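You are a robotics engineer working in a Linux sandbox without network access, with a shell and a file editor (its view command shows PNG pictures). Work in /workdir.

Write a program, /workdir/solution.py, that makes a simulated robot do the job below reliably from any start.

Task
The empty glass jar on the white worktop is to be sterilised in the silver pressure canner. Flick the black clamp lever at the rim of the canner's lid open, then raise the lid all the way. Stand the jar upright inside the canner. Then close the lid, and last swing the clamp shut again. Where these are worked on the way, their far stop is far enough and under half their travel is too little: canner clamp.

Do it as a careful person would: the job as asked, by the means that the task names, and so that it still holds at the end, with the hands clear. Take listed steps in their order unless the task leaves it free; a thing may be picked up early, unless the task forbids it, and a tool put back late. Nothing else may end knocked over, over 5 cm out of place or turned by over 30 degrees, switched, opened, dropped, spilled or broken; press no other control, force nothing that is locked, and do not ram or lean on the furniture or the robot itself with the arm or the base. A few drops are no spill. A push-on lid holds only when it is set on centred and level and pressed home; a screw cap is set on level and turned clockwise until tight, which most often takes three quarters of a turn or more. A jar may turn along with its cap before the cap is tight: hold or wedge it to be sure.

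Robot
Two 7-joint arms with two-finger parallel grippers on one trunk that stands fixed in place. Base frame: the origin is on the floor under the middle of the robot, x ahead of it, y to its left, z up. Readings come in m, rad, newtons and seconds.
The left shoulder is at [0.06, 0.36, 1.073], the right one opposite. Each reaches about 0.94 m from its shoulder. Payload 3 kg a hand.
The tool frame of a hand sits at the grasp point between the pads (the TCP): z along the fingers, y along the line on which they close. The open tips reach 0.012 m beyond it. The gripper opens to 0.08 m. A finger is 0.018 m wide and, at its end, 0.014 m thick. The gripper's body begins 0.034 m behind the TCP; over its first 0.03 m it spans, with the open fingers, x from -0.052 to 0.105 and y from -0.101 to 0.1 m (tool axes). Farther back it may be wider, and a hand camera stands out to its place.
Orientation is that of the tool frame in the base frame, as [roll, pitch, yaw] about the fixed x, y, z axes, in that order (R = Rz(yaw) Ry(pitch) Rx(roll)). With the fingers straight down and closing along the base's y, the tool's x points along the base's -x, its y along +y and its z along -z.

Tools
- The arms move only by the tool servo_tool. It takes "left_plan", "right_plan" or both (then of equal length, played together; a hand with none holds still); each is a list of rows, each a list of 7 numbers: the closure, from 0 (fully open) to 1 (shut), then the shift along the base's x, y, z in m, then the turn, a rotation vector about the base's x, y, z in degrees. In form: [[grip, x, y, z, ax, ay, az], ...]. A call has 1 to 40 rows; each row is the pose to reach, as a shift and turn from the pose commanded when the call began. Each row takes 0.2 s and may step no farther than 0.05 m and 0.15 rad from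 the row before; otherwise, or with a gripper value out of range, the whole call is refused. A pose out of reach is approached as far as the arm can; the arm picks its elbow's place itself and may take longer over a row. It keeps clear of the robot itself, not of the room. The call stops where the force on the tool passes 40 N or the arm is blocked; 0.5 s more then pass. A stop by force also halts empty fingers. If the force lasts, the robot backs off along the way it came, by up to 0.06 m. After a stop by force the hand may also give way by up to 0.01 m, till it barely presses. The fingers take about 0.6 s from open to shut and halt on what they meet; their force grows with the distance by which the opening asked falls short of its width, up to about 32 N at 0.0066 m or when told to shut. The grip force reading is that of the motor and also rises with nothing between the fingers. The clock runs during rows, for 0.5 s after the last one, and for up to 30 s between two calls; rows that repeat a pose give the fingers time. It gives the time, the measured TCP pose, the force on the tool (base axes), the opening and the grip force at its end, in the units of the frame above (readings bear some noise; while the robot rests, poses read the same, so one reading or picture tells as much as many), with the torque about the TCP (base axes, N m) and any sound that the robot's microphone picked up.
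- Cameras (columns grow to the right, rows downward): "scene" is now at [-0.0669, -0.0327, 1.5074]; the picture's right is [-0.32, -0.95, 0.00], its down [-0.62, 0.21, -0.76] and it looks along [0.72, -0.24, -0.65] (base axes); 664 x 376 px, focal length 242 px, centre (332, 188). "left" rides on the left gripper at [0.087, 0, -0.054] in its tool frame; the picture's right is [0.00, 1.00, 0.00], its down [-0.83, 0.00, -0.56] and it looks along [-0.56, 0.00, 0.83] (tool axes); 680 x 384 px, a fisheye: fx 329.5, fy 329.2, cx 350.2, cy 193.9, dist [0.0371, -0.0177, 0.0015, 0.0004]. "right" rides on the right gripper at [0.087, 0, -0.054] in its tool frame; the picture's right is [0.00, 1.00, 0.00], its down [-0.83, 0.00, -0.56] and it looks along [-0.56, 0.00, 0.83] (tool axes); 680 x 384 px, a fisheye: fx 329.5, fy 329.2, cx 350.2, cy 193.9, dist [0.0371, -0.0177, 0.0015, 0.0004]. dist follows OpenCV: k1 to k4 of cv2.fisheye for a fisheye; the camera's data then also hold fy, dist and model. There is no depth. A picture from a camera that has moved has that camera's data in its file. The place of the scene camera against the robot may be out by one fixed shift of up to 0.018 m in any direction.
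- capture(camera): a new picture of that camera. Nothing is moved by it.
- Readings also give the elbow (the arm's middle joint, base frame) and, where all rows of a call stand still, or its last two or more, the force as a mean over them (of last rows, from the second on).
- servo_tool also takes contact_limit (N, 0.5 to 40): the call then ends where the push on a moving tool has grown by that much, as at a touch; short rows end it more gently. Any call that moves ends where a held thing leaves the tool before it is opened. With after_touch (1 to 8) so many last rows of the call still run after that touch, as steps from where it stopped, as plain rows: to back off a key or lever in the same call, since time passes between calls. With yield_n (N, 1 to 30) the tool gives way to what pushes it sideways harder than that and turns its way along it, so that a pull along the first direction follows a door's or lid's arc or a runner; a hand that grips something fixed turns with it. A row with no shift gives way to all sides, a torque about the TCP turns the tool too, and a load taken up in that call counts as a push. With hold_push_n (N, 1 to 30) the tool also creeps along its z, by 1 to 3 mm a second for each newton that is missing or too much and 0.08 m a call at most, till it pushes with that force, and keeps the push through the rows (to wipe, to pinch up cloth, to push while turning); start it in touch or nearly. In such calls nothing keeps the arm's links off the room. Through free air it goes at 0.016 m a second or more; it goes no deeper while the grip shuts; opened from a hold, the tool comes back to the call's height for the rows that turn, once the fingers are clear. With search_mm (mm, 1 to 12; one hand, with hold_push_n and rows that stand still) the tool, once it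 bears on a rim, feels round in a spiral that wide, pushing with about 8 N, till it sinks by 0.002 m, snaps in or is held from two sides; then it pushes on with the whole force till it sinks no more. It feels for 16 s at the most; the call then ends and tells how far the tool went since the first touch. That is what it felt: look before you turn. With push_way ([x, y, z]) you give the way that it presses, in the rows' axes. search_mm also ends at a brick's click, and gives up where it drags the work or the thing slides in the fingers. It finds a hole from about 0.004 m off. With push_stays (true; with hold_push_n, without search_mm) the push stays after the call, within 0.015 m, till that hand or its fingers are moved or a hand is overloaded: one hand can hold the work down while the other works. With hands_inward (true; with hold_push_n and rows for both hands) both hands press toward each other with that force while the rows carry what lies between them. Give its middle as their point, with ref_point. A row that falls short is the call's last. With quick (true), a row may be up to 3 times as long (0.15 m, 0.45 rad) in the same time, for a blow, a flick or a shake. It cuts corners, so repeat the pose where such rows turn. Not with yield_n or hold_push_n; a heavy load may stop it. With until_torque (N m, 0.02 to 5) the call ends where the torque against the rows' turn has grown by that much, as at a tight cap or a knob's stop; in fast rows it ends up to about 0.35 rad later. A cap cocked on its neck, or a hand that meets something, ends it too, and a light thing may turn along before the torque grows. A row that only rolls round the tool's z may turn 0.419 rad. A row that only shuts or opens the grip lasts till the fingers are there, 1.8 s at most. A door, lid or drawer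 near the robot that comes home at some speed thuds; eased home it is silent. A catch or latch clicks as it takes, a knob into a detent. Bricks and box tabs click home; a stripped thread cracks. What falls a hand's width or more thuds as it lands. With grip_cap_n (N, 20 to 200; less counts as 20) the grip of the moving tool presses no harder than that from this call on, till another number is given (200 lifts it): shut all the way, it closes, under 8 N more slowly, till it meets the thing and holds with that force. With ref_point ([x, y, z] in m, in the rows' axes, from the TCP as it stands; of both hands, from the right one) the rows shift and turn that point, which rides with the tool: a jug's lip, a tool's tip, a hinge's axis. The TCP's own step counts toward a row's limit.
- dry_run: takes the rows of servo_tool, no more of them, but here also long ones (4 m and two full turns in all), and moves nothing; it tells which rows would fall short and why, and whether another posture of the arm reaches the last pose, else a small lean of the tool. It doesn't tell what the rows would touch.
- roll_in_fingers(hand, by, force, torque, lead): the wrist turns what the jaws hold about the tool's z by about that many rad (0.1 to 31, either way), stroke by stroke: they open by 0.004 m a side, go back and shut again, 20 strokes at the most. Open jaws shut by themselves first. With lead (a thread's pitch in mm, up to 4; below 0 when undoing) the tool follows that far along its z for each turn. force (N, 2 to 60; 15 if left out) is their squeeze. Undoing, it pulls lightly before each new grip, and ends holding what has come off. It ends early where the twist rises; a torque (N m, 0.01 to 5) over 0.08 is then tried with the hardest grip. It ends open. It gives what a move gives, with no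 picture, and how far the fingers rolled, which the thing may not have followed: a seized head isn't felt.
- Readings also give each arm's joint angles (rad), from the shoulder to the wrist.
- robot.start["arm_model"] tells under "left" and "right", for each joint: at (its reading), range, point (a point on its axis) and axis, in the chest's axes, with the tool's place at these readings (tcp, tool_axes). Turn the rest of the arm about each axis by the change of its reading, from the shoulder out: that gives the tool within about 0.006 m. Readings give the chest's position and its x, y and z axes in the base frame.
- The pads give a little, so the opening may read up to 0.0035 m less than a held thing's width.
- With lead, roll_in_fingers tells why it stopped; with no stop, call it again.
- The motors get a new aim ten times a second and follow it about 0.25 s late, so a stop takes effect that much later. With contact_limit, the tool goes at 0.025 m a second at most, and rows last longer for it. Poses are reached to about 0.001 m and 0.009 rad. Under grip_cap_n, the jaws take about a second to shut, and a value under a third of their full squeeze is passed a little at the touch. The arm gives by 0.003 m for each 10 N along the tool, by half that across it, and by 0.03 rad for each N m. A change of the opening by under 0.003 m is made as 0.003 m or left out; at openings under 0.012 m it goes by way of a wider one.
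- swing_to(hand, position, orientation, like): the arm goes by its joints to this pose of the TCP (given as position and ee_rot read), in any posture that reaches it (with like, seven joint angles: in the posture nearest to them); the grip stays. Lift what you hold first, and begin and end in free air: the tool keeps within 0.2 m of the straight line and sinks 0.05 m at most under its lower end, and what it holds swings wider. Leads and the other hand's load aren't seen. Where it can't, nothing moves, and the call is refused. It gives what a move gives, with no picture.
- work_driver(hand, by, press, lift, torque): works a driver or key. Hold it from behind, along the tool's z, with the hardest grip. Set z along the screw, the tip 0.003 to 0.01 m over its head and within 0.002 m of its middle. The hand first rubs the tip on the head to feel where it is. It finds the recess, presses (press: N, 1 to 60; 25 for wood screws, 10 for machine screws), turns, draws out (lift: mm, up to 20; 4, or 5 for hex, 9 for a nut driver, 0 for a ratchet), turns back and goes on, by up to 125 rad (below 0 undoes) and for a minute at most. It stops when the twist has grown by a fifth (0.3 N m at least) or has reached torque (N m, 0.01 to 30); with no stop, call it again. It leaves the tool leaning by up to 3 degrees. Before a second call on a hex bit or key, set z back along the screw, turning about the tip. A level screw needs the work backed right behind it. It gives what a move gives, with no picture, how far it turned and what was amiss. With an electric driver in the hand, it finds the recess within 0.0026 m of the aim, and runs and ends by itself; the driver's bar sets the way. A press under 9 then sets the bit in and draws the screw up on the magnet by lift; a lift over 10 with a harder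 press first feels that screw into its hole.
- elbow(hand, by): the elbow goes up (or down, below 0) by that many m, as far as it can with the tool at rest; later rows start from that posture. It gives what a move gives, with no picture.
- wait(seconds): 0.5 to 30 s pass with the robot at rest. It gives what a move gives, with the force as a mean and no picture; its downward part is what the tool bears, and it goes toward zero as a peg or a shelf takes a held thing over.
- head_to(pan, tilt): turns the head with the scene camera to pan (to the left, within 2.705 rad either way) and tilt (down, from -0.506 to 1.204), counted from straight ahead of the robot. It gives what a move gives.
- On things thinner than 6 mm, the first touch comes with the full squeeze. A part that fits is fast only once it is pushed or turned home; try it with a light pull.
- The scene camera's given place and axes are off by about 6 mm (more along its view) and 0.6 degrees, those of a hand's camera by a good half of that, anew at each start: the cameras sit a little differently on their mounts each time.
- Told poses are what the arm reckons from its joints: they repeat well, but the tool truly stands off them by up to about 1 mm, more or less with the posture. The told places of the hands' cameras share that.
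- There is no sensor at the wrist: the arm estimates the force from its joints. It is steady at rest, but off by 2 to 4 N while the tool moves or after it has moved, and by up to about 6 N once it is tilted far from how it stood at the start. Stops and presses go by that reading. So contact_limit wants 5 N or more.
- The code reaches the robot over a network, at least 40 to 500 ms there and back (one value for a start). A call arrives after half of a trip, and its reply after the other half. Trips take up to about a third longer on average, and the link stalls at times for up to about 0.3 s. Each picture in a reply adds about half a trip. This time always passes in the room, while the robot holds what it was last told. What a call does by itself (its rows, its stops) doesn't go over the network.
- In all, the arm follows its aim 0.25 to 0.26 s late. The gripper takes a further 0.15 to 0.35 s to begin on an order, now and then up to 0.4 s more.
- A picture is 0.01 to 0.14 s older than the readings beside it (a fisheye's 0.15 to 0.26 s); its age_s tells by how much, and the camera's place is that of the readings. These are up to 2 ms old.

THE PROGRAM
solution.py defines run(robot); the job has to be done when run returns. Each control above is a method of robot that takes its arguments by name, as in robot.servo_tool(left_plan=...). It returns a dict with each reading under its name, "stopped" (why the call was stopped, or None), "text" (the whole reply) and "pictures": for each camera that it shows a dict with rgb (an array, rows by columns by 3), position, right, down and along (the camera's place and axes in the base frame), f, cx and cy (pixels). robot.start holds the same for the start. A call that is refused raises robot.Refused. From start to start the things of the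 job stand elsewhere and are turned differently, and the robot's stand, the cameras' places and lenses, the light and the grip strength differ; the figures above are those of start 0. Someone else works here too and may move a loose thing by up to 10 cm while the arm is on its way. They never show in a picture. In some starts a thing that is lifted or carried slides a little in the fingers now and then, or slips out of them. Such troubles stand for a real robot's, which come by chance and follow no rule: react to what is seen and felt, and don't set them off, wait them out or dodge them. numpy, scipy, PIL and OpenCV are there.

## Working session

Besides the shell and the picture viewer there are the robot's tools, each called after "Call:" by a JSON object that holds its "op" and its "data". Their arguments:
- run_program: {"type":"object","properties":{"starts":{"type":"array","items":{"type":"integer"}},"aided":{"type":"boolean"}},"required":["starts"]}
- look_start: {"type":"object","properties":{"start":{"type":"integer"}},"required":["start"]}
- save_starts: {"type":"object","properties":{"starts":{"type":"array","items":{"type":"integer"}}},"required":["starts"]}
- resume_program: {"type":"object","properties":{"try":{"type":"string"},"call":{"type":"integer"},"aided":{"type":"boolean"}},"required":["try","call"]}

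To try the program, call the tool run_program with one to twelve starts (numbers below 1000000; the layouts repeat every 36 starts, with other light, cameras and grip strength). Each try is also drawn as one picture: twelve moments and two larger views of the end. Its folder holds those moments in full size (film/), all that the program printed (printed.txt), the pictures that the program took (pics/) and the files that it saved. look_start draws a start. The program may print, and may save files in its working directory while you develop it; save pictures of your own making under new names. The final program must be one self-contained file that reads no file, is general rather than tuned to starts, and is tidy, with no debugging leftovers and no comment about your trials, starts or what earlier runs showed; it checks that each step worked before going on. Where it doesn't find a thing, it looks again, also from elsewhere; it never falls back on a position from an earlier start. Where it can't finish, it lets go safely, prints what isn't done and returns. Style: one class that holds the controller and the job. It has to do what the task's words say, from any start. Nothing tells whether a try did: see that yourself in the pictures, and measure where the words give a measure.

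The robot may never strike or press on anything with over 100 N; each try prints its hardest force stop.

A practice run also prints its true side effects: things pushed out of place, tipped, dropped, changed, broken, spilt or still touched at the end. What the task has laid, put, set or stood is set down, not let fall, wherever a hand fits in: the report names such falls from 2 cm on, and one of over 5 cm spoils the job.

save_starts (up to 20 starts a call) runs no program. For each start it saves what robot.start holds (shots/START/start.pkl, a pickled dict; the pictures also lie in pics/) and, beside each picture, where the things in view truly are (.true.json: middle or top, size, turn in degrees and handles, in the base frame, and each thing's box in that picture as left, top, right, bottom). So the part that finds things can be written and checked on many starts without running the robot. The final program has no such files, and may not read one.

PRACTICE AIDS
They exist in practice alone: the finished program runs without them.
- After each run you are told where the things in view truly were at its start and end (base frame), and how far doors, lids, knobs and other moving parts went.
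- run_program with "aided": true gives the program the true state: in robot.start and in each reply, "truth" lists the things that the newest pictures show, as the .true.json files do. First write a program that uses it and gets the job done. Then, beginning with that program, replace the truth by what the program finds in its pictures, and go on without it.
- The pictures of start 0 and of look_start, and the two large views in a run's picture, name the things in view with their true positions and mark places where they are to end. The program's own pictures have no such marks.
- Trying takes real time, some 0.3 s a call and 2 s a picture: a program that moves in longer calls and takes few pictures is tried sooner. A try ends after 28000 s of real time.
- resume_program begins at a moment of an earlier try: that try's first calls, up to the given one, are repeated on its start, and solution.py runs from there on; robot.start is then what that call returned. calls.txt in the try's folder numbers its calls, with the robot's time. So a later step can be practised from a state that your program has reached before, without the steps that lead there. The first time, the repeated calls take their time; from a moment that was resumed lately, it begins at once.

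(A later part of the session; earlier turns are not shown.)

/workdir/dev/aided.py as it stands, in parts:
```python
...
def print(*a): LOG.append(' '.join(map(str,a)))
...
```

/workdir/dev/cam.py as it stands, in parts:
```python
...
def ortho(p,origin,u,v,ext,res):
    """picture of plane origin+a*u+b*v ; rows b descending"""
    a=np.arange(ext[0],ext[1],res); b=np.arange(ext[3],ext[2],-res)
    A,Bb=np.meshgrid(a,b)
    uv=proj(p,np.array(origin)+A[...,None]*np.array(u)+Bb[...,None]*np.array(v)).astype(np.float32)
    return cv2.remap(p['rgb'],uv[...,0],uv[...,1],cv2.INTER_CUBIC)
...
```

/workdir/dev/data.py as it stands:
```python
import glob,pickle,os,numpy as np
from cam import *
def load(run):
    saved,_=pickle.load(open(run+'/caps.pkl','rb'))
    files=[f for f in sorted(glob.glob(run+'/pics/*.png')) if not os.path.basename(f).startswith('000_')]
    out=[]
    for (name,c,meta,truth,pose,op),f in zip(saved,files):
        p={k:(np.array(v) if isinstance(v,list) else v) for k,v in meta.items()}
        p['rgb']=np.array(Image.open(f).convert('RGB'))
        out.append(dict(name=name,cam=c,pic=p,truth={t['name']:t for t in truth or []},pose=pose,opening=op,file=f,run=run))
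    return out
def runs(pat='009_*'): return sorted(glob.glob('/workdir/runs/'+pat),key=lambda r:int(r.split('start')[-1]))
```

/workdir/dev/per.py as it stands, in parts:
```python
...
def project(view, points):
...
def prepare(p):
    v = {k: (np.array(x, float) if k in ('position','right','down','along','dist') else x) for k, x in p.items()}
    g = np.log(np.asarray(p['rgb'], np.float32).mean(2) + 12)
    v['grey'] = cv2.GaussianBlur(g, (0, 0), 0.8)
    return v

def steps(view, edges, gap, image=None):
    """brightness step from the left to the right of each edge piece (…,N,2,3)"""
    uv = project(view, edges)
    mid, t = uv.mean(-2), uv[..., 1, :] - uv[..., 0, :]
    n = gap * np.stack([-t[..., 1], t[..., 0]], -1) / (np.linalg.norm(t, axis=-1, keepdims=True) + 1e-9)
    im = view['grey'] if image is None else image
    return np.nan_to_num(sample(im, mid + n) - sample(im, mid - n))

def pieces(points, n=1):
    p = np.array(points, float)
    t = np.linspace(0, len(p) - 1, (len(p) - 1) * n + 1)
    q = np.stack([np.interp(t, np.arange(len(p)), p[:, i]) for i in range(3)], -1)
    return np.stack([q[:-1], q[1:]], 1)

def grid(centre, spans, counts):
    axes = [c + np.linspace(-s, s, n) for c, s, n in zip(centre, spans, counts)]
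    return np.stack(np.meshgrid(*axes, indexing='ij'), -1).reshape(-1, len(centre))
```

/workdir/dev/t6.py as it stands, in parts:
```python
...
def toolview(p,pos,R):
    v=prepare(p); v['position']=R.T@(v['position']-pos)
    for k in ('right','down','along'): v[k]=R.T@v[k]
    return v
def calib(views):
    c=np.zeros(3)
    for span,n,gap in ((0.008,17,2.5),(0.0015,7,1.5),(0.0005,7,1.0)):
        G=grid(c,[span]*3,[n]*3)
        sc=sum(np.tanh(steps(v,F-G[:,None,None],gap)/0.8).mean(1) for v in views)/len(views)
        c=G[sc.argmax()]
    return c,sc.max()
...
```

View /tmp/m.png

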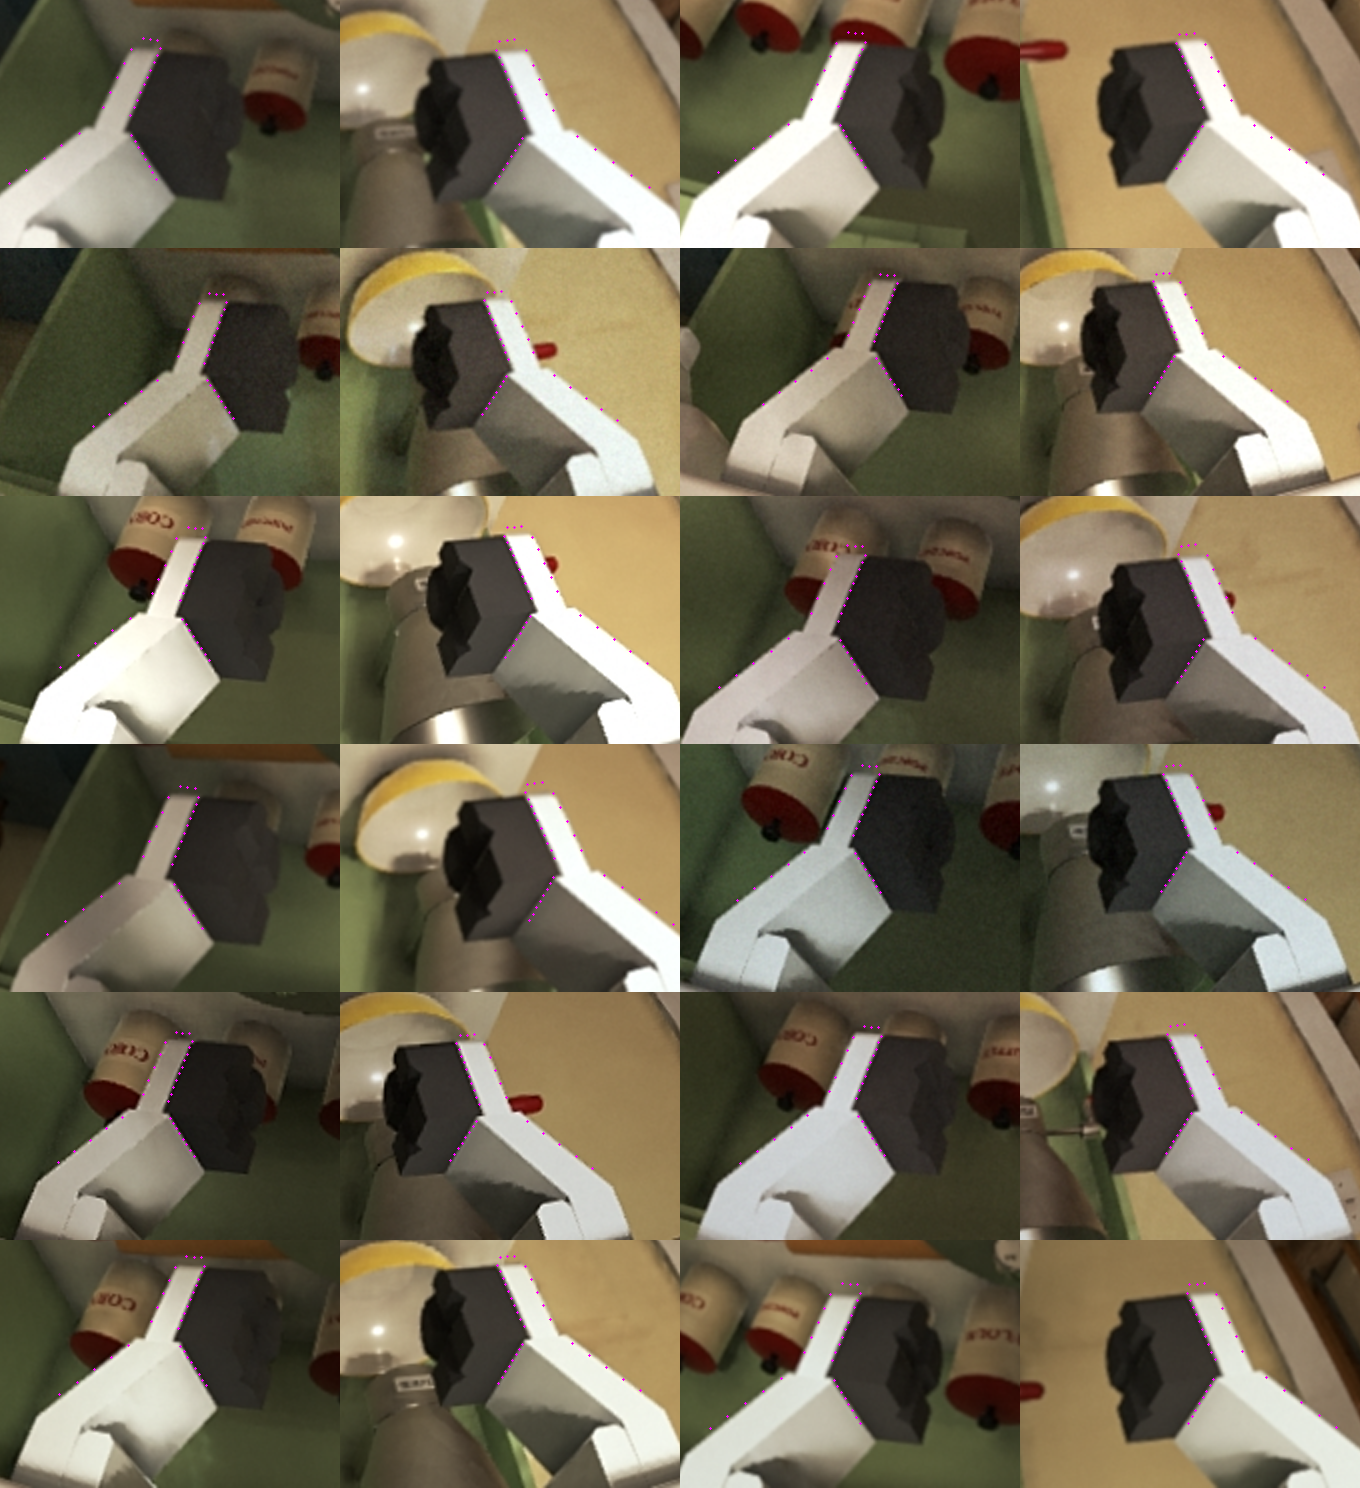

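```bash
cd /workdir/dev; cat > t7.py <<'E'
from per import *
import t6,pickle
from scipy.optimize import minimize
np.set_printoptions(precision=2,suppress=True)
V=[]
for s in range(36):
    st=pickle.load(open(f'../shots/{s}/start.pkl','rb'))
    for h in ('left','right'):
        R=Rotation.from_euler('xyz',st[h+'_ee_rot']).as_matrix()
        v=t6.toolview(st['pictures'][h],np.array(st[h+'_position']),R); del v['rgb']; V.append(v)
def model(a):
    a=np.array(a)/1000; x=0.009
    tip,back,yo,dz,dy,o1,o2=a
    E=np.concatenate([pieces([(x,0.049,back+0.001),(x,0.049,tip-0.001)],10),
        pieces([(x,0.041,dz),(x,0.048,dy)],8),
        pieces([(x,yo,tip-0.001),(x,yo,back+0.001)],6),
        pieces([(x,0.057,o1),(x,0.065,o2)],6),
        pieces([(x,0.0498,tip),(x,yo-0.0008,tip)],4)])
    return np.concatenate([E,E[:,::-1]*[1,-1,1]])
a=np.array([10.5,-4,54,-12,-5,-8,-18.])
for it in range(4):
    t6.F=model(a); C=np.array([t6.calib([v])[0] for v in V])
    def f(b):
        b=b.copy(); b[1]=-4; F=model(b)
        return -np.mean([np.tanh(steps(v,F-c,1.0)/0.8).mean() for v,c in zip(V,C)])
    r=minimize(f,a,method='Powell',options=dict(xtol=0.05,ftol=1e-3,direc=np.eye(7)*0.5),bounds=[(x-1.5,x+1.5) for x in a]); a=r.x; a[1]=-4
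    print(a,r.fun,C.mean(0)*1000,C.std(0)*1000)
E
time python t7.py
```

```text
[ 10.24  -4.    54.17 -11.85  -4.97  -7.22 -19.09] -0.59771013 [-0.98 -0.17  0.2 ] [3.12 1.98 3.57]
[ 10.2   -4.    54.16 -11.83  -4.97  -7.31 -19.11] -0.59915984 [-0.99 -0.17  0.19] [3.13 1.99 3.58]
[ 10.2   -4.    54.14 -11.81  -4.97  -7.34 -19.17] -0.59939086 [-1.02 -0.17  0.2 ] [3.12 1.98 3.57]
[ 10.2   -4.    54.13 -11.8   -4.97  -7.3  -19.2 ] -0.59945244 [-1.02 -0.16  0.2 ] [3.12 1.98 3.57]
real	0m35.325s
user	0m32.267s
sys	0m3.082s
```

```bash
cd /workdir/dev; cat > t8.py <<'E'
from per import *
import data,t6,cam
from PIL import Image
def tv(x): return t6.toolview(x['pic'],*x['pose'])
tiles=[]
for r in ['/workdir/runs/009_start10','/workdir/runs/009_start4']:
    d=data.load(r); c,_=t6.calib([tv(x) for x in d if x['cam']=='left' and x['name'] in('survey','shut')]); print(c)
    for n,z in (('shut',1.11),('unclamped',1.11),('unclamped',1.092)):
        x=[x for x in d if x['name']==n][0]; p=dict(x['pic']); p['position']=p['position']+x['pose'][1]@c
        C=np.array(x['truth']['canner lid']['pivot'])-[0.125,0,0]; C[2]=z
        ext=(-0.17,-0.08,-0.05,0.05)
        tiles.append(cam.grid((255*(cam.ortho(p,C,(1,0,0),(0,1,0),ext,0.0002)/255.)**0.55).astype(np.uint8),ext,0.0002))
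Image.fromarray(np.vstack([np.hstack(tiles[:3]),np.hstack(tiles[3:])])).save('/tmp/m.png')
E
python t8.py
```

```text
[-0.003      -0.002      -0.00233333]
[-0.002      -0.00216667 -0.00033333]
```

View /tmp/m.png

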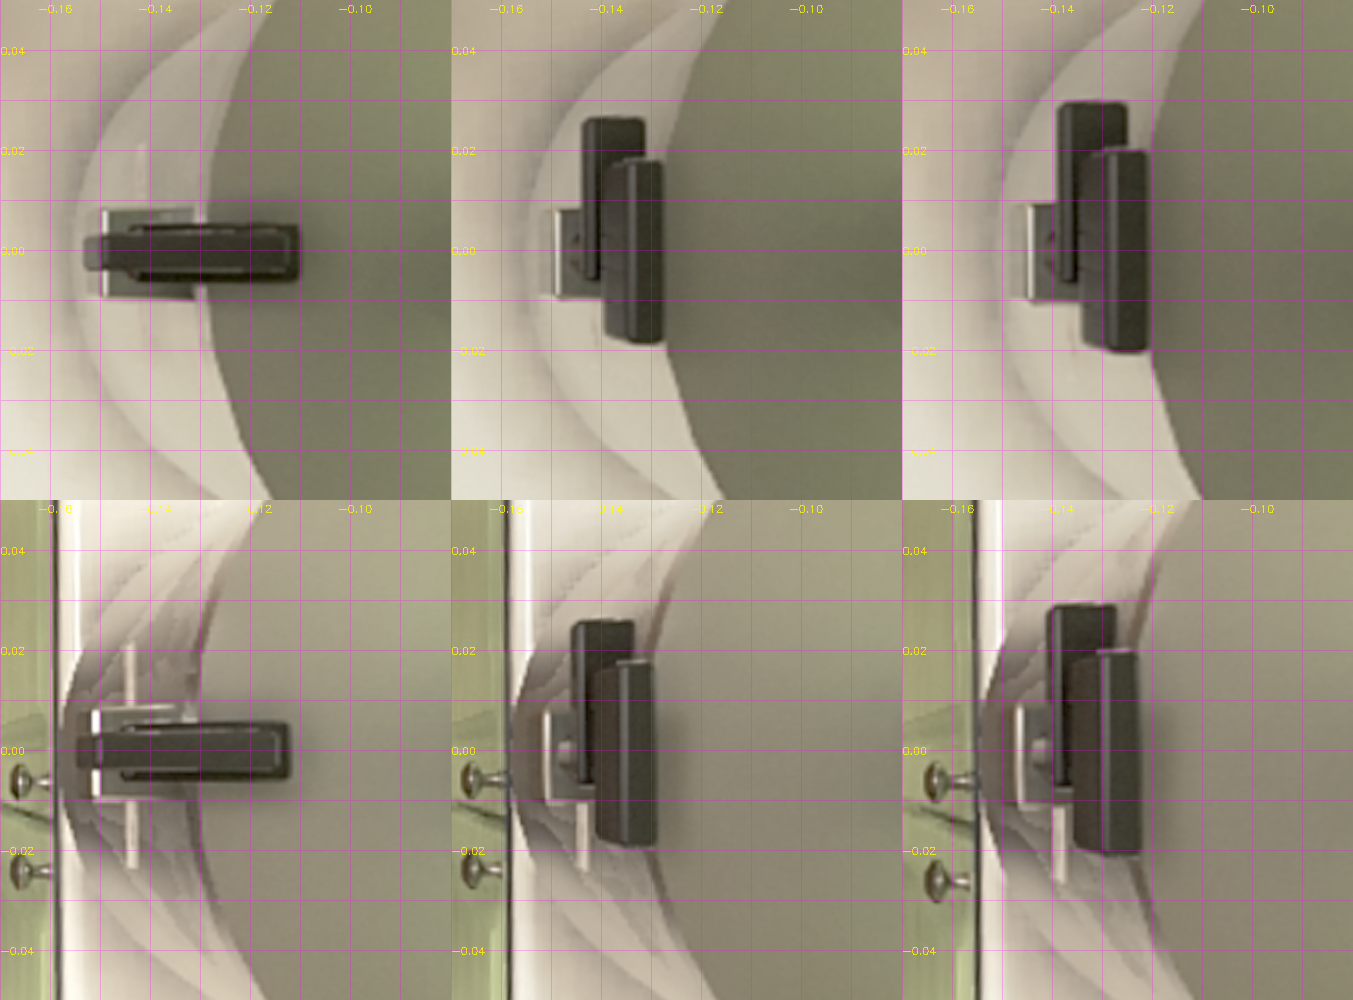

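```bash
cd /workdir/dev; cat > t8.py <<'E'
from per import *
import data,t6,cam
from PIL import Image
def tv(x): return t6.toolview(x['pic'],*x['pose'])
tiles=[]
for r in ['/workdir/runs/009_start10']:
    d=data.load(r); c,_=t6.calib([tv(x) for x in d if x['cam']=='left' and x['name'] in('survey','shut')]); print(c)
    for n,z in (('shut',1.083),('shut',1.04),('open',1.07),('shut',1.136)):
        x=[x for x in d if x['name']==n][0]; p=dict(x['pic']); p['position']=p['position']+x['pose'][1]@c
        C=np.array(x['truth']['canner lid']['pivot'])-[0.125,0,0]; C[2]=z; print(x['truth']['canner lid'])
        ext=(-0.17,0.17,-0.17,0.17)
        tiles.append(cam.grid((255*(cam.ortho(p,C,(1,0,0),(0,1,0),ext,0.0005)/255.)**0.7).astype(np.uint8),ext,0.0005))
Image.fromarray(np.vstack([np.hstack(tiles[:2]),np.hstack(tiles[2:])])).save('/tmp/m.png')
E
python t8.py
```

```text
[-0.003      -0.002      -0.00233333]
{'name': 'canner lid', 'centre': [0.681, 0.1, 1.08], 'handles': [[0.631, 0.1, 1.11]], 'moves': 'turns', 'axis': [0.0, 1.0, 0.0], 'pivot': [0.806, 0.1, 1.075], 'now': -0.0, 'shut_open': [0.0, 100.0]}
{'name': 'canner lid', 'centre': [0.681, 0.1, 1.08], 'handles': [[0.631, 0.1, 1.11]], 'moves': 'turns', 'axis': [0.0, 1.0, 0.0], 'pivot': [0.806, 0.1, 1.075], 'now': -0.0, 'shut_open': [0.0, 100.0]}
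{'name': 'canner lid', 'centre': [0.811, 0.1, 1.2], 'handles': [[0.842, 0.1, 1.25]], 'moves': 'turns', 'axis': [0.0, 1.0, 0.0], 'pivot': [0.805, 0.1, 1.075], 'now': 90.6, 'shut_open': [0.0, 100.0]}
{'name': 'canner lid', 'centre': [0.681, 0.1, 1.08], 'handles': [[0.631, 0.1, 1.11]], 'moves': 'turns', 'axis': [0.0, 1.0, 0.0], 'pivot': [0.806, 0.1, 1.075], 'now': -0.0, 'shut_open': [0.0, 100.0]}
```

View /tmp/m.png

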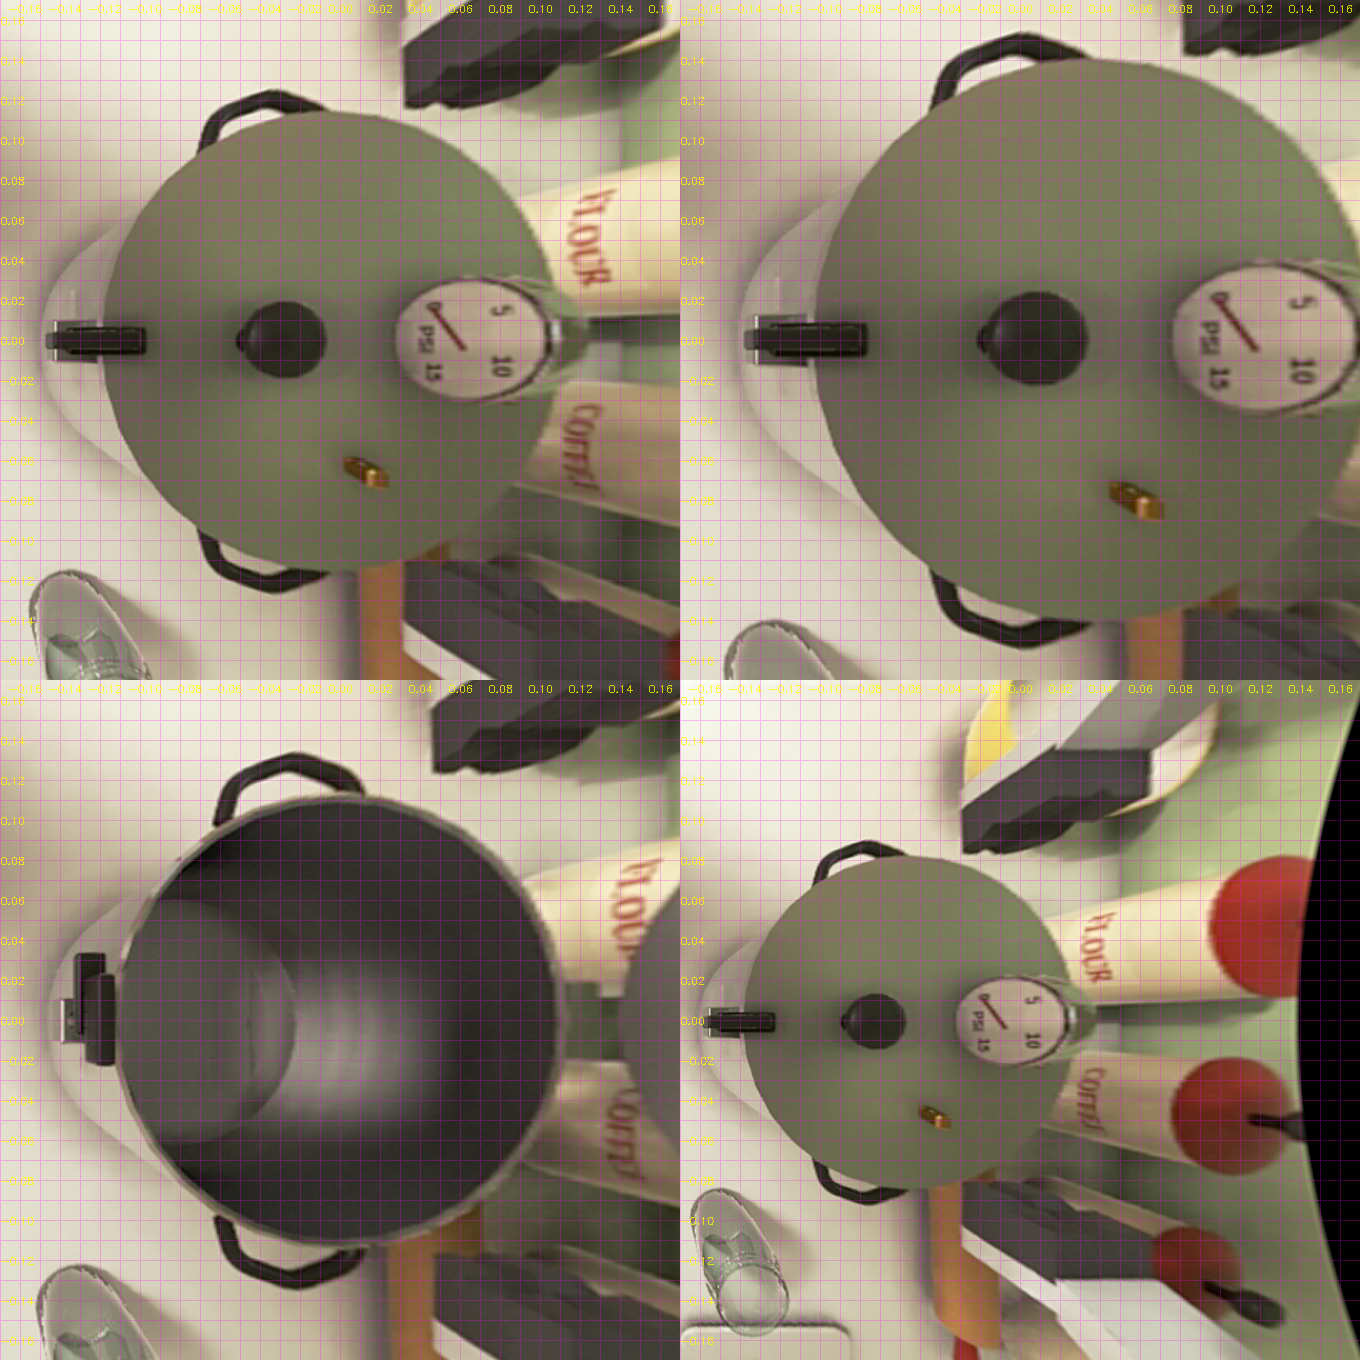

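```bash
cd /workdir/dev; cat > ds.py <<'E'
from per import *
import data,t6,pickle,os
def finger_edges():
    x=0.009
    E=np.concatenate([pieces([(x,0.049,-0.003),(x,0.049,0.009)],10),
        pieces([(x,0.041,-0.0118),(x,0.048,-0.005)],8),
        pieces([(x,0.0541,0.009),(x,0.0541,-0.003)],6),
        pieces([(x,0.057,-0.0073),(x,0.065,-0.0192)],6),
        pieces([(x,0.0498,0.0102),(x,0.0533,0.0102)],4)])
    return np.concatenate([E,E[:,::-1]*[1,-1,1]])
t6.F=finger_edges()
def turn(axis,deg): return Rotation.from_euler(axis,deg,degrees=True).as_matrix()
def getrun(r):
    d=data.load(r); cal={}
    for h in ('left','right'):
        cal[h]=t6.calib([t6.toolview(x['pic'],*x['pose']) for x in d if x['cam']==h and x['name'] in('survey','shut','jar_wide')])[0]
    last={}
    for x in d:
        v=prepare(x['pic']); 
        if x['cam']!='scene': v['position']=v['position']+x['pose'][1]@cal[x['cam']]
        x['v']=v; del x['pic']; last.update(x['truth']); l=last.get('canner lid')
        x['fresh']='canner lid' in x['truth']
        if l:
            x['yaw']=np.degrees(np.arctan2(-l['axis'][0],l['axis'][1])); x['C']=(np.array(l['pivot'])-turn('z',x['yaw'])@[0.125,0,0])*[1,1,0]; x['lid']=l['now']
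        x['clamp']=last.get('canner clamp',{}).get('now'); x['jar']=x['truth'].get('cream jar')
    return d
def circle(x,y,z,r,n,a0=0,a1=360):
    a=np.radians(np.linspace(a0,a1,n+1)); return pieces(np.c_[x+r*np.cos(a),y+r*np.sin(a),np.full(n+1,z)])
E
cat > t9.py <<'E'
from ds import *
from scipy.optimize import minimize
np.set_printoptions(precision=2,suppress=True,linewidth=200)
D=[x for r in data.runs() for x in getrun(r) if x['name'] in ('survey','shut','unclamped','open','jar_wide') and x['fresh']]
for x in D: del x['v']['rgb']
def fit(name,sel,model,a0,sign=1):
    X=[x for x in D if sel(x)]
    def f(a,gap):
        E=model(np.array(a)/1000)
        return -np.mean([np.tanh(sign*steps(x['v'],E@turn('z',x['yaw']).T+x['C'],gap)/1.0).mean() for x in X])
    a=np.array(a0,float)
    for gap in (2.5,1):
        r=minimize(f,a,args=(gap,),method='Nelder-Mead',options=dict(xatol=0.03,fatol=1e-4,initial_simplex=np.vstack([a,a+2*np.eye(len(a))]))); a=r.x
    print(name,len(X),a,round(r.fun,3))
shut=lambda x:abs(x['lid'])<1
for nm,sel in (('all',shut),('look',lambda x:shut(x) and x['name']!='survey'),('survey',lambda x:x['name']=='survey')):
    fit('lid '+nm,sel,lambda a:circle(a[0],a[1],a[2],a[3],72),[0,0,1081,116])
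    fit('lid0 '+nm,sel,lambda a:circle(0,0,a[0],a[1],72),[1081,116])
    fit('knob '+nm,sel,lambda a:circle(-0.05,0,a[0],a[1],24),[1108,16])
op=lambda x:x['lid']>60
fit('rim',op,lambda a:circle(a[0],a[1],a[2],a[3],72),[0,0,1070,111])
fit('rim0',op,lambda a:circle(0,0,a[0],a[1],72),[1070,111])
fit('rim0 look',lambda x:op(x) and x['name']=='open',lambda a:circle(0,0,a[0],a[1],72),[1070,111])
def handles(a):
    x0,y0,x1,y1,y2,z,w=a
    P=np.array([(x0,y0,z),(x1,y1,z),(0,y2,z),(-x1,y1,z),(-x0,y0,z)]); E=pieces(P,4)
    t=E[:,1]-E[:,0]; n=np.cross(t,[0,0,1]); n/=np.linalg.norm(n,axis=1,keepdims=True)
    E=np.concatenate([E+w*n[:,None],(E-w*n[:,None])[:,::-1]])
    return np.concatenate([E,E*[-1,-1,1]])
fit('handles',lambda x:True,handles,[42,115,32,138,147,1040,6])
fit('handles look',lambda x:x['name'] in('shut','unclamped','open'),handles,[42,115,32,138,147,1040,6])
E
time python t9.py
```

```text
lid all 40 [  -1.05   -0.47 1078.27  116.92] -0.136
lid0 all 40 [1077.08  117.5 ] -0.132
knob all 40 [1108.27   17.33] -0.269
lid look 20 [   1.42   -0.41 1075.66  118.43] -0.144
lid0 look 20 [1076.77  117.49] -0.143
knob look 20 [1108.5    17.28] -0.275
lid survey 20 [  -1.09   -1.07 1078.87  117.24] -0.129
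lid0 survey 20 [1078.04  117.23] -0.124
knob survey 20 [1107.58   17.71] -0.269
rim 25 [   0.88   -0.01 1067.04  110.49] -0.21
rim0 25 [1067.82  110.26] -0.209
rim0 look 9 [1067.97  110.8 ] -0.264
handles 70 [   4.9   147.96    5.54  147.8   148.4  1038.49    5.35] -0.427
handles look 30 [   0.23  148.96    0.47  148.96  148.96 1037.89    5.53] -0.652
real	0m19.678s
user	0m18.448s
sys	0m0.900s
```

```bash
cd /workdir/dev; cat > t10.py <<'E'
from ds import *
from scipy.optimize import minimize
np.set_printoptions(precision=2,suppress=True,linewidth=200)
D=[x for r in data.runs() for x in getrun(r) if x['name'] in ('survey','shut','unclamped','open','jar_wide','over_pot') and x['fresh']]
for x in D: del x['v']['rgb']
def handles(x1,y1,y2,z,w):
    P=np.array([(0.041,0.12,z),(x1,y1,z),(0,y2,z),(-x1,y1,z),(-0.041,0.12,z)]); E=pieces(P,4)
    t=E[:,1]-E[:,0]; n=np.cross(t,[0,0,1]); n/=np.linalg.norm(n,axis=1,keepdims=True)
    E=np.concatenate([E+w*n[:,None],(E-w*n[:,None])[:,::-1]])
    return np.concatenate([E,E*[-1,-1,1]])
def f(a,gap):
    a=np.array(a)/1000; b=a[:3]; lr,lz,kr,kz,rr,x1,y1,y2,hz,w=a[3:]
    H=handles(x1,y1,y2,hz,w); S=np.concatenate([H,circle(0,0,lz,lr,72),circle(-0.05,0,kz,kr,24)]); O=np.concatenate([H,circle(0,0,1.07,rr,72)])
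    return -np.mean([np.tanh(steps(x['v'],(S if abs(x['lid'])<1 else O)@turn('z',x['yaw']).T+x['C']-x['pose'][1]@b,gap)).mean() for x in D])
a=np.array([0,0,-2,117.5,1079,17.3,1110,110.5,30,138,148,1040,5.5])
for gap in (2,1,1):
    r=minimize(f,a,args=(gap,),method='Nelder-Mead',options=dict(xatol=0.03,fatol=1e-5,maxfev=900,initial_simplex=np.vstack([a,a+1*np.eye(len(a))]))); a=r.x
    print(a,r.fun)
E
time python t10.py
```

```text
[  -0.58    0.28   -1.62  117.3  1079.18   17.48 1109.93  109.9    27.74  140.84  149.14 1040.77    5.33] -0.3569045662879944
[  -0.47    0.32   -1.78  117.23 1079.48   17.26 1110.59  110.07   27.9   140.64  149.04 1040.8     5.22] -0.23502783477306366
[  -0.43    0.3    -1.83  117.28 1079.47   17.26 1110.56  110.09   28.16  140.52  149.12 1040.8     5.23] -0.2350921630859375
real	0m19.888s
user	0m19.415s
sys	0m0.710s
```

```bash
cd /workdir/dev; sed -i 's/^t6.F=finger_edges()/t6.F=finger_edges()+[-0.0004,0,-0.0018]/' ds.py; cat > t11.py <<'E'
from ds import *
from PIL import Image
tiles=[];t2=[]
for r in data.runs():
    d=getrun(r)
    for n,T,hw in (('jar_wide',tiles,75),('jar_near',t2,125)):
        X=[x for x in d if x['name']==n and x['jar']]
        if not X: continue
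        x=X[0]; v=x['v']; J=np.array(x['jar']['centre'])
        u=project(v,J+[0,0,0.02]).astype(int)
        im=cv2.getRectSubPix(v['rgb'],(2*hw,2*hw),(float(u[0]),float(u[1]))); k=340/(2*hw); im=cv2.resize(im,(340,340),interpolation=cv2.INTER_CUBIC)
        for E in (circle(*J[:2],1.018,0.031,24),circle(*J[:2],0.9,0.036,24)):
            for a in project(v,E[:,0]): cv2.circle(im,tuple(np.round((a-u+hw)*k).astype(int)),1,(255,0,255),-1)
        T.append(im)
Image.fromarray(np.vstack([np.hstack(T[i:i+4]) for T in (tiles,t2) for i in (0,4)])).save('/tmp/m.png')
E
python t11.py
```

```text
(no output)
```

View /tmp/m.png

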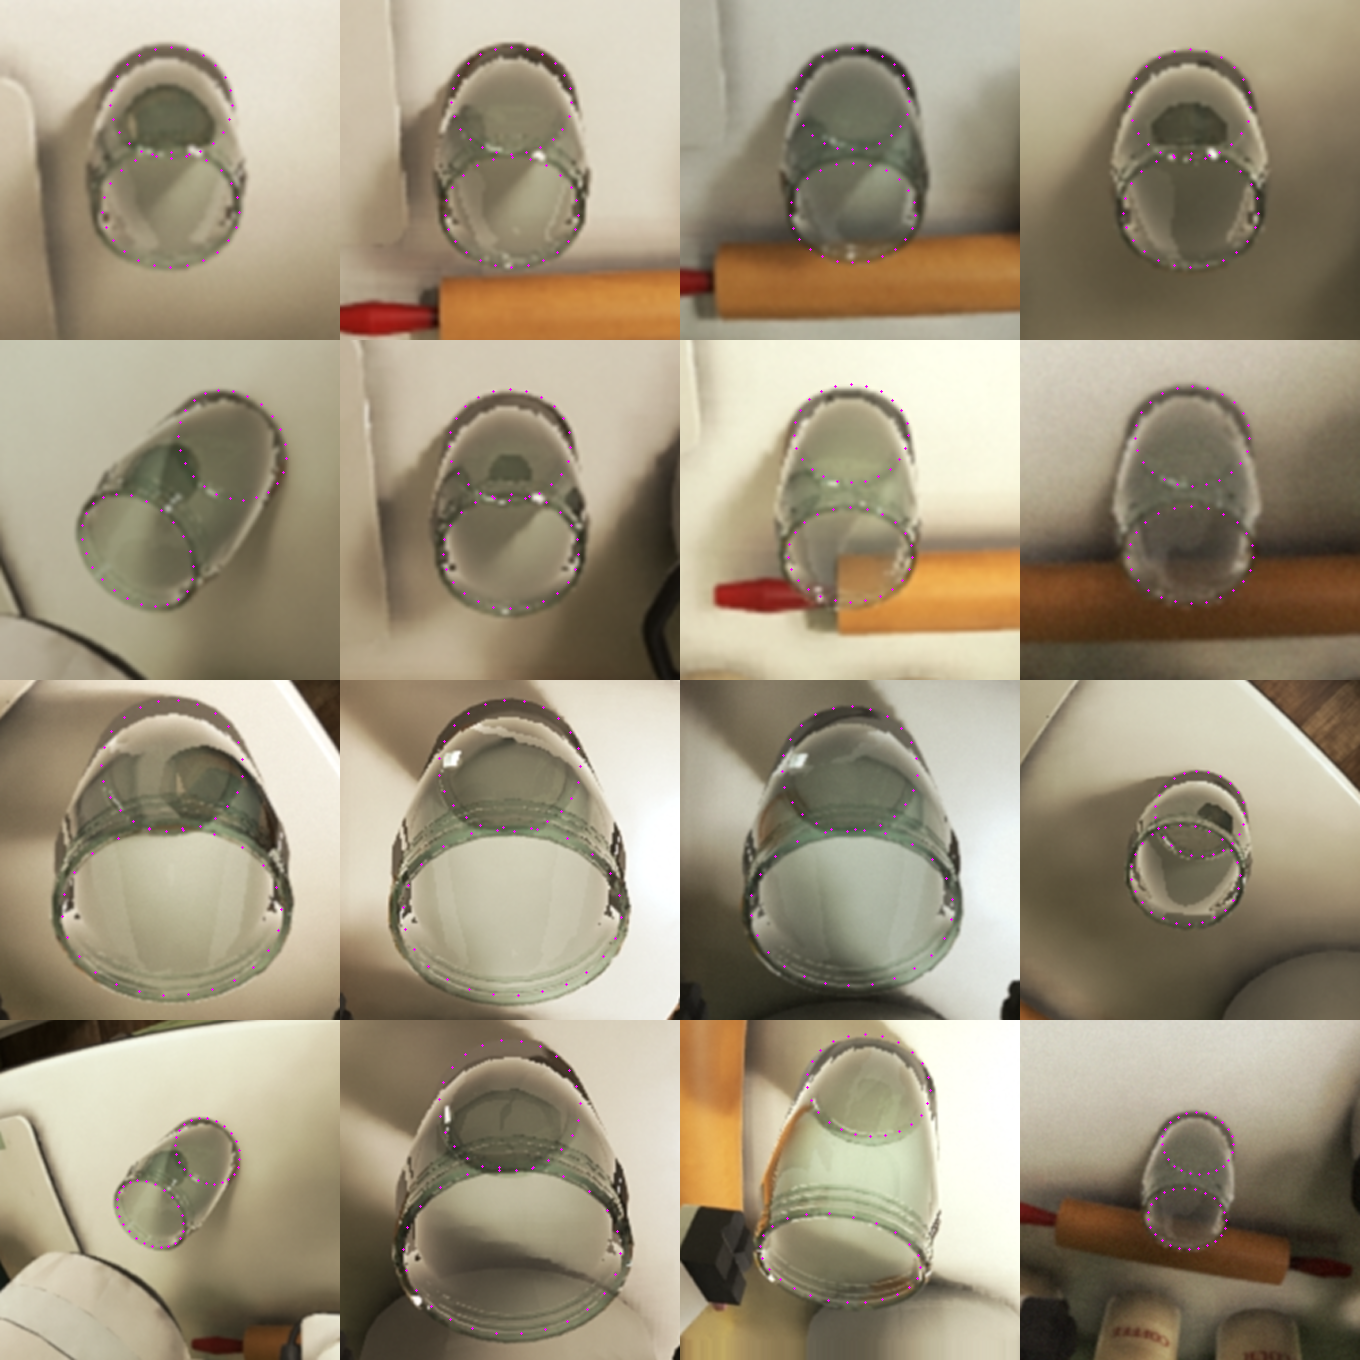

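```bash
cd /workdir/dev; cat > find.py <<'E'
from ds import *
def both_sides(E,w):
    n=np.cross(E[:,1]-E[:,0],[0,0,1]); n*=w/np.linalg.norm(n,axis=1,keepdims=True)
    return np.concatenate([E+n[:,None],(E-n[:,None])[:,::-1]])
def rect(x0,x1,w,z,n=6): return pieces([(x1,-w,z),(x1,w,z),(x0,w,z),(x0,-w,z),(x1,-w,z)],n)
H=both_sides(pieces([(x,y,1.041) for x,y in ((0.041,0.12),(0.028,0.1405),(0,0.149),(-0.028,0.1405),(-0.041,0.12))],4),0.0052)
HANDLES=np.concatenate([H,H*[-1,-1,1]])
LID=circle(0,0,1.0795,0.1173,72); KNOB=circle(-0.05,0,1.1105,0.0173,24); RIM=circle(0,0,1.07,0.11,72)
CLAMP=np.concatenate([rect(-0.008,0.030,0.0063,1.092),rect(-0.018,0.018,0.004,1.111)])
def place(E,G):
    a=np.radians(G[:,2])[:,None,None]; c,s=np.cos(a),np.sin(a)
    x,y,z=np.moveaxis(E,-1,0)
    return np.stack([c*x-s*y+G[:,0,None,None],s*x+c*y+G[:,1,None,None],z+0*a],-1)
def search(score,c,levels):
    for spans,counts,gap in levels:
        G=grid(c,spans,counts); s=np.concatenate([score(G[i:i+2000],gap) for i in range(0,len(G),2000)]); c=G[s.argmax()]
    return c,s.max()
def cscore(views,E): return lambda G,gap: np.mean([np.tanh(steps(v,place(E,G),gap)/0.3).mean(1) for v in views],0)
def coarse(views):
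    c,s=search(cscore(views,LID[::2]),[0.6,0,0],[((0.3,0.55,0),(61,111,1),4)])
    return search(cscore(views,np.concatenate([LID,KNOB,HANDLES])),c,[((0.012,0.012,60),(7,7,31),2),((0.004,0.004,4),(5,5,5),1.5)])
def fine(v,E,c):
    return search(cscore([v],E),c,[((0.12,0.12,0),(49,49,1),4),((0.008,0.008,20),(9,9,21),2.5),((0.002,0.002,2),(7,7,7),1.5),((0.0006,0.0006,0.6),(5,5,5),1.2)])
SHUT=np.concatenate([LID,KNOB,HANDLES]); OPEN=np.concatenate([RIM,HANDLES])
def clamp(v,c):
    W=c[:2]+turn('z',c[2])[:2,:2]@[-0.131,0]
    g,s=search(cscore([v],CLAMP),[*W,c[2]+45],[((0,0,65),(1,1,66),2),((0.001,0.001,3),(5,5,13),1.5)])
    return g[2]-c[2],s,(g[:2]-W)*1000
if __name__=='__main__':
    import time
    np.set_printoptions(precision=1,suppress=True,linewidth=200)
    for r in data.runs():
        for x in getrun(r):
            if x['name'] in('shut','unclamped','open','open_jar','closed','end') and x['fresh']:
                c0=np.r_[x['C'][:2]+[0.02,-0.03],0]
                t=time.time(); a,sa=fine(x['v'],SHUT,c0); b,sb=fine(x['v'],OPEN,c0); c=a if x['lid']<10 else b
                an,s,off=clamp(x['v'],c)
                k=cscore([x['v']],KNOB)(c[None],2)[0]
                print(r[-7:],f"{x['name']:10s} lid {x['lid']:5.1f} shut {sa:.2f} open {sb:.2f} knob {k:.2f}",(c[:2]-x['C'][:2])*1000,f"yaw {c[2]:.1f}/{x['yaw']:.1f} clamp {an:.1f}/{x['clamp']} {s:.2f}",off,round(time.time()-t,1))
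E
python find.py
```

```text
_start1 shut       lid  -0.0 shut 0.61 open 0.34 knob 0.84 [-0.4 -1.3] yaw 0.0/-0.0 clamp 18.5/0.0 0.39 [0. 0.] 0.4
_start1 unclamped  lid  -0.0 shut 0.59 open 0.32 knob 0.87 [-1.  -1.3] yaw -0.3/-0.0 clamp 83.5/90.0 0.53 [1. 0.] 0.4
_start1 open       lid  90.3 shut 0.37 open 0.76 knob -0.13 [-1. -1.] yaw 0.4/-0.0 clamp 81.0/90.0 0.54 [1. 1.] 0.4
_start1 open_jar   lid  90.3 shut 0.37 open 0.80 knob -0.08 [-1. -1.] yaw 0.7/-0.0 clamp 78.5/90.0 0.40 [1. 1.] 0.4
_start1 closed     lid  90.0 shut 0.39 open 0.80 knob -0.08 [-1.3 -1.7] yaw 1.0/0.6 clamp 89.0/90.0 0.52 [-0.5  1. ] 0.4
_start1 end        lid  90.1 shut 0.40 open 0.82 knob -0.08 [-1.3 -1.3] yaw 1.0/0.6 clamp -0.5/0.0 0.45 [0.  0.5] 0.4
_start4 shut       lid  -0.0 shut 0.56 open 0.34 knob 0.86 [-2.7  0.7] yaw 0.0/-0.0 clamp 0.5/0.0 0.35 [0.5 0. ] 0.4
_start4 unclamped  lid  -0.0 shut 0.58 open 0.30 knob 0.85 [-3.   1.7] yaw 0.7/0.6 clamp 75.5/90.0 0.48 [0.  0.5] 0.5
_start4 open       lid 100.0 shut 0.33 open 0.70 knob -0.08 [-3.7  1. ] yaw 1.0/0.6 clamp 74.5/90.0 0.48 [0.5 0.5] 0.4
_start4 open_jar   lid 100.0 shut 0.34 open 0.75 knob -0.06 [-3.   1.3] yaw 1.0/0.6 clamp 75.0/90.0 0.41 [0. 0.] 0.4
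_start4 closed     lid  -0.0 shut 0.57 open 0.29 knob 0.88 [-3.   1.7] yaw 1.3/1.1 clamp 74.0/90.0 0.44 [0.  0.5] 0.4
_start4 end        lid  -0.0 shut 0.57 open 0.35 knob 0.87 [-2.4  1.3] yaw 1.0/1.1 clamp 2.0/0.0 0.34 [ 1.  -0.5] 0.4
_start7 shut       lid  -0.0 shut 0.64 open 0.33 knob 0.83 [ 0.3 -0.1] yaw 0.0/-0.0 clamp -19.0/0.0 0.42 [-0.5  0. ] 0.4
_start7 unclamped  lid  -0.0 shut 0.63 open 0.31 knob 0.85 [-0.7  0. ] yaw 0.3/0.6 clamp 83.0/90.0 0.48 [1.  0.5] 0.4
_start7 open       lid 100.0 shut 0.38 open 0.83 knob -0.10 [-0.4 -0.4] yaw 1.0/1.1 clamp 83.0/90.0 0.52 [ 1.  -0.5] 0.4
_start7 open_jar   lid 100.0 shut 0.38 open 0.83 knob -0.10 [-0.7 -0.4] yaw 1.0/1.1 clamp 77.5/90.0 0.50 [-0.5  0. ] 0.4
_start7 closed     lid  -0.0 shut 0.62 open 0.31 knob 0.84 [-0.1 -1. ] yaw 1.3/1.1 clamp 78.5/90.0 0.47 [0.5 0.5] 0.4
_start7 end        lid  -0.0 shut 0.64 open 0.34 knob 0.84 [-0.7 -0.4] yaw 0.0/-0.0 clamp 1.0/0.0 0.42 [0. 1.] 0.4
start10 shut       lid  -0.0 shut 0.62 open 0.31 knob 0.83 [0.7 0. ] yaw 0.0/-0.0 clamp -1.0/0.0 0.53 [0.  0.5] 0.4
start10 unclamped  lid  -0.0 shut 0.59 open 0.31 knob 0.84 [ 0.7 -0.3] yaw 0.0/-0.0 clamp 88.0/90.0 0.57 [ 1.  -0.5] 0.4
start10 open       lid  90.6 shut 0.33 open 0.83 knob -0.14 [ 1.  -0.7] yaw 0.0/-0.0 clamp 88.0/90.0 0.58 [0. 0.] 0.4
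start10 open_jar   lid  99.9 shut 0.28 open 0.28 knob 0.02 [-29.7   3.4] yaw -0.3/-16.3 clamp 51.0/90.0 0.09 [1.  0.5] 0.4
start10 closed     lid  99.9 shut 0.29 open 0.82 knob -0.15 [ 0.3 -1. ] yaw -15.6/-16.3 clamp 90.0/90.0 0.63 [0.  0.5] 0.4
start10 end        lid 100.0 shut 0.28 open 0.83 knob -0.15 [-0.3  0.1] yaw -15.7/-16.3 clamp 3.0/0.0 0.43 [ 1. -1.] 0.4
start11 shut       lid  -0.0 shut 0.61 open 0.35 knob 0.83 [0.  0.3] yaw 0.4/-0.0 clamp 13.0/0.0 0.41 [-0.5 -0.5] 0.4
start11 unclamped  lid  -0.0 shut 0.59 open 0.35 knob 0.84 [ 0. -1.] yaw 0.4/-0.0 clamp 84.5/90.0 0.53 [1. 0.] 0.4
start11 open       lid  44.0 shut 0.36 open 0.70 knob -0.10 [-0.7  1.7] yaw 0.3/-0.0 clamp 75.5/90.0 0.44 [-1. -1.] 0.4
start22 shut       lid  -0.0 shut 0.60 open 0.36 knob 0.85 [ 0.7 -0.4] yaw 0.0/-0.0 clamp -1.0/0.0 0.43 [ 1. -1.] 0.4
start22 unclamped  lid  -0.0 shut 0.56 open 0.34 knob 0.83 [ 1. -1.] yaw 0.3/-0.0 clamp 87.0/90.0 0.51 [1. 1.] 0.4
start22 open       lid 100.0 shut 0.36 open 0.78 knob -0.07 [ 1.3 -1.4] yaw 0.0/-0.0 clamp 87.0/90.0 0.54 [1.  0.5] 0.4
start22 open_jar   lid 100.0 shut 0.36 open 0.79 knob -0.05 [ 1.7 -2. ] yaw 0.0/-0.0 clamp 87.0/90.0 0.57 [1. 1.] 0.4
start22 closed     lid  -0.0 shut 0.58 open 0.34 knob 0.85 [ 0.4 -1.3] yaw 0.3/-0.0 clamp 84.5/90.0 0.49 [1. 0.] 0.4
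start22 end        lid  -0.0 shut 0.59 open 0.35 knob 0.83 [1. 0.] yaw -0.7/-0.6 clamp -21.5/0.0 0.41 [-1.  0.] 0.4
start25 shut       lid  -0.0 shut 0.58 open 0.34 knob 0.83 [ 0.3 -0.7] yaw -0.3/-0.0 clamp 9.0/0.0 0.42 [-0.5  0. ] 0.4
start25 unclamped  lid  -0.0 shut 0.57 open 0.32 knob 0.87 [ 0.  -0.3] yaw 0.4/0.6 clamp 86.0/90.0 0.50 [0. 1.] 0.4
start25 open       lid  73.0 shut 0.33 open 0.71 knob -0.11 [ 0.4 -0.7] yaw 0.3/0.6 clamp 82.5/90.0 0.53 [1. 1.] 0.4
start28 shut       lid  -0.0 shut 0.60 open 0.36 knob 0.83 [ 0. -1.] yaw 0.0/-0.0 clamp 15.0/0.0 0.45 [-0.5 -1. ] 0.5
start28 unclamped  lid  -0.0 shut 0.59 open 0.32 knob 0.89 [-0.7 -1. ] yaw 0.7/0.6 clamp 76.5/90.0 0.47 [-1.   0.5] 0.4
start28 open       lid  87.9 shut 0.37 open 0.75 knob -0.11 [ 0.  -1.7] yaw 1.0/0.6 clamp 85.0/90.0 0.57 [1. 0.] 0.4
start30 shut       lid  -0.0 shut 0.61 open 0.34 knob 0.84 [0.7 0.7] yaw -0.3/-0.0 clamp -0.5/0.0 0.46 [0.  0.5] 0.4
start30 unclamped  lid  -0.0 shut 0.60 open 0.30 knob 0.83 [0.6 1. ] yaw 0.0/-0.0 clamp 77.0/84.0 0.51 [1. 0.] 0.4
start30 open       lid 100.0 shut 0.36 open 0.82 knob -0.08 [0.7 1. ] yaw 0.4/0.6 clamp 79.0/84.0 0.56 [1. 0.] 0.4
start30 open_jar   lid 100.0 shut 0.35 open 0.82 knob -0.07 [0.7 1.3] yaw 0.4/0.6 clamp 79.0/84.0 0.56 [1. 0.] 0.6
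start30 closed     lid  -0.0 shut 0.59 open 0.34 knob 0.85 [0.7 0.4] yaw 1.0/1.1 clamp 79.0/84.0 0.53 [ 1.  -0.5] 0.5
start30 end        lid  -0.0 shut 0.63 open 0.33 knob 0.84 [0.7 1. ] yaw 0.7/1.1 clamp 8.0/7.8 0.60 [ 1.  -0.5] 0.4
start32 shut       lid  -0.0 shut 0.61 open 0.34 knob 0.82 [-2.  -0.7] yaw -0.3/-0.0 clamp 0.5/0.0 0.47 [-0.5 -1. ] 0.4
start32 unclamped  lid  -0.0 shut 0.60 open 0.31 knob 0.82 [-2. -1.] yaw 0.3/0.6 clamp 76.0/83.4 0.45 [1. 0.] 0.4
start32 open       lid  85.9 shut 0.37 open 0.72 knob -0.14 [-3.  0.] yaw 0.7/0.6 clamp 74.5/83.4 0.43 [1. 0.] 0.4
start32 open_jar   lid  85.9 shut 0.39 open 0.77 knob -0.05 [-2.7 -0.3] yaw 0.4/0.6 clamp 73.0/83.4 0.46 [-0.5  0.5] 0.4
start32 closed     lid  85.9 shut 0.39 open 0.76 knob -0.06 [-2.7  0. ] yaw 0.4/0.6 clamp 81.5/83.4 0.47 [0.5 0. ] 0.5
start32 end        lid  85.9 shut 0.40 open 0.80 knob -0.07 [-3.  -0.7] yaw 0.4/0.6 clamp 5.0/4.5 0.47 [ 0.5 -1. ] 0.5
```

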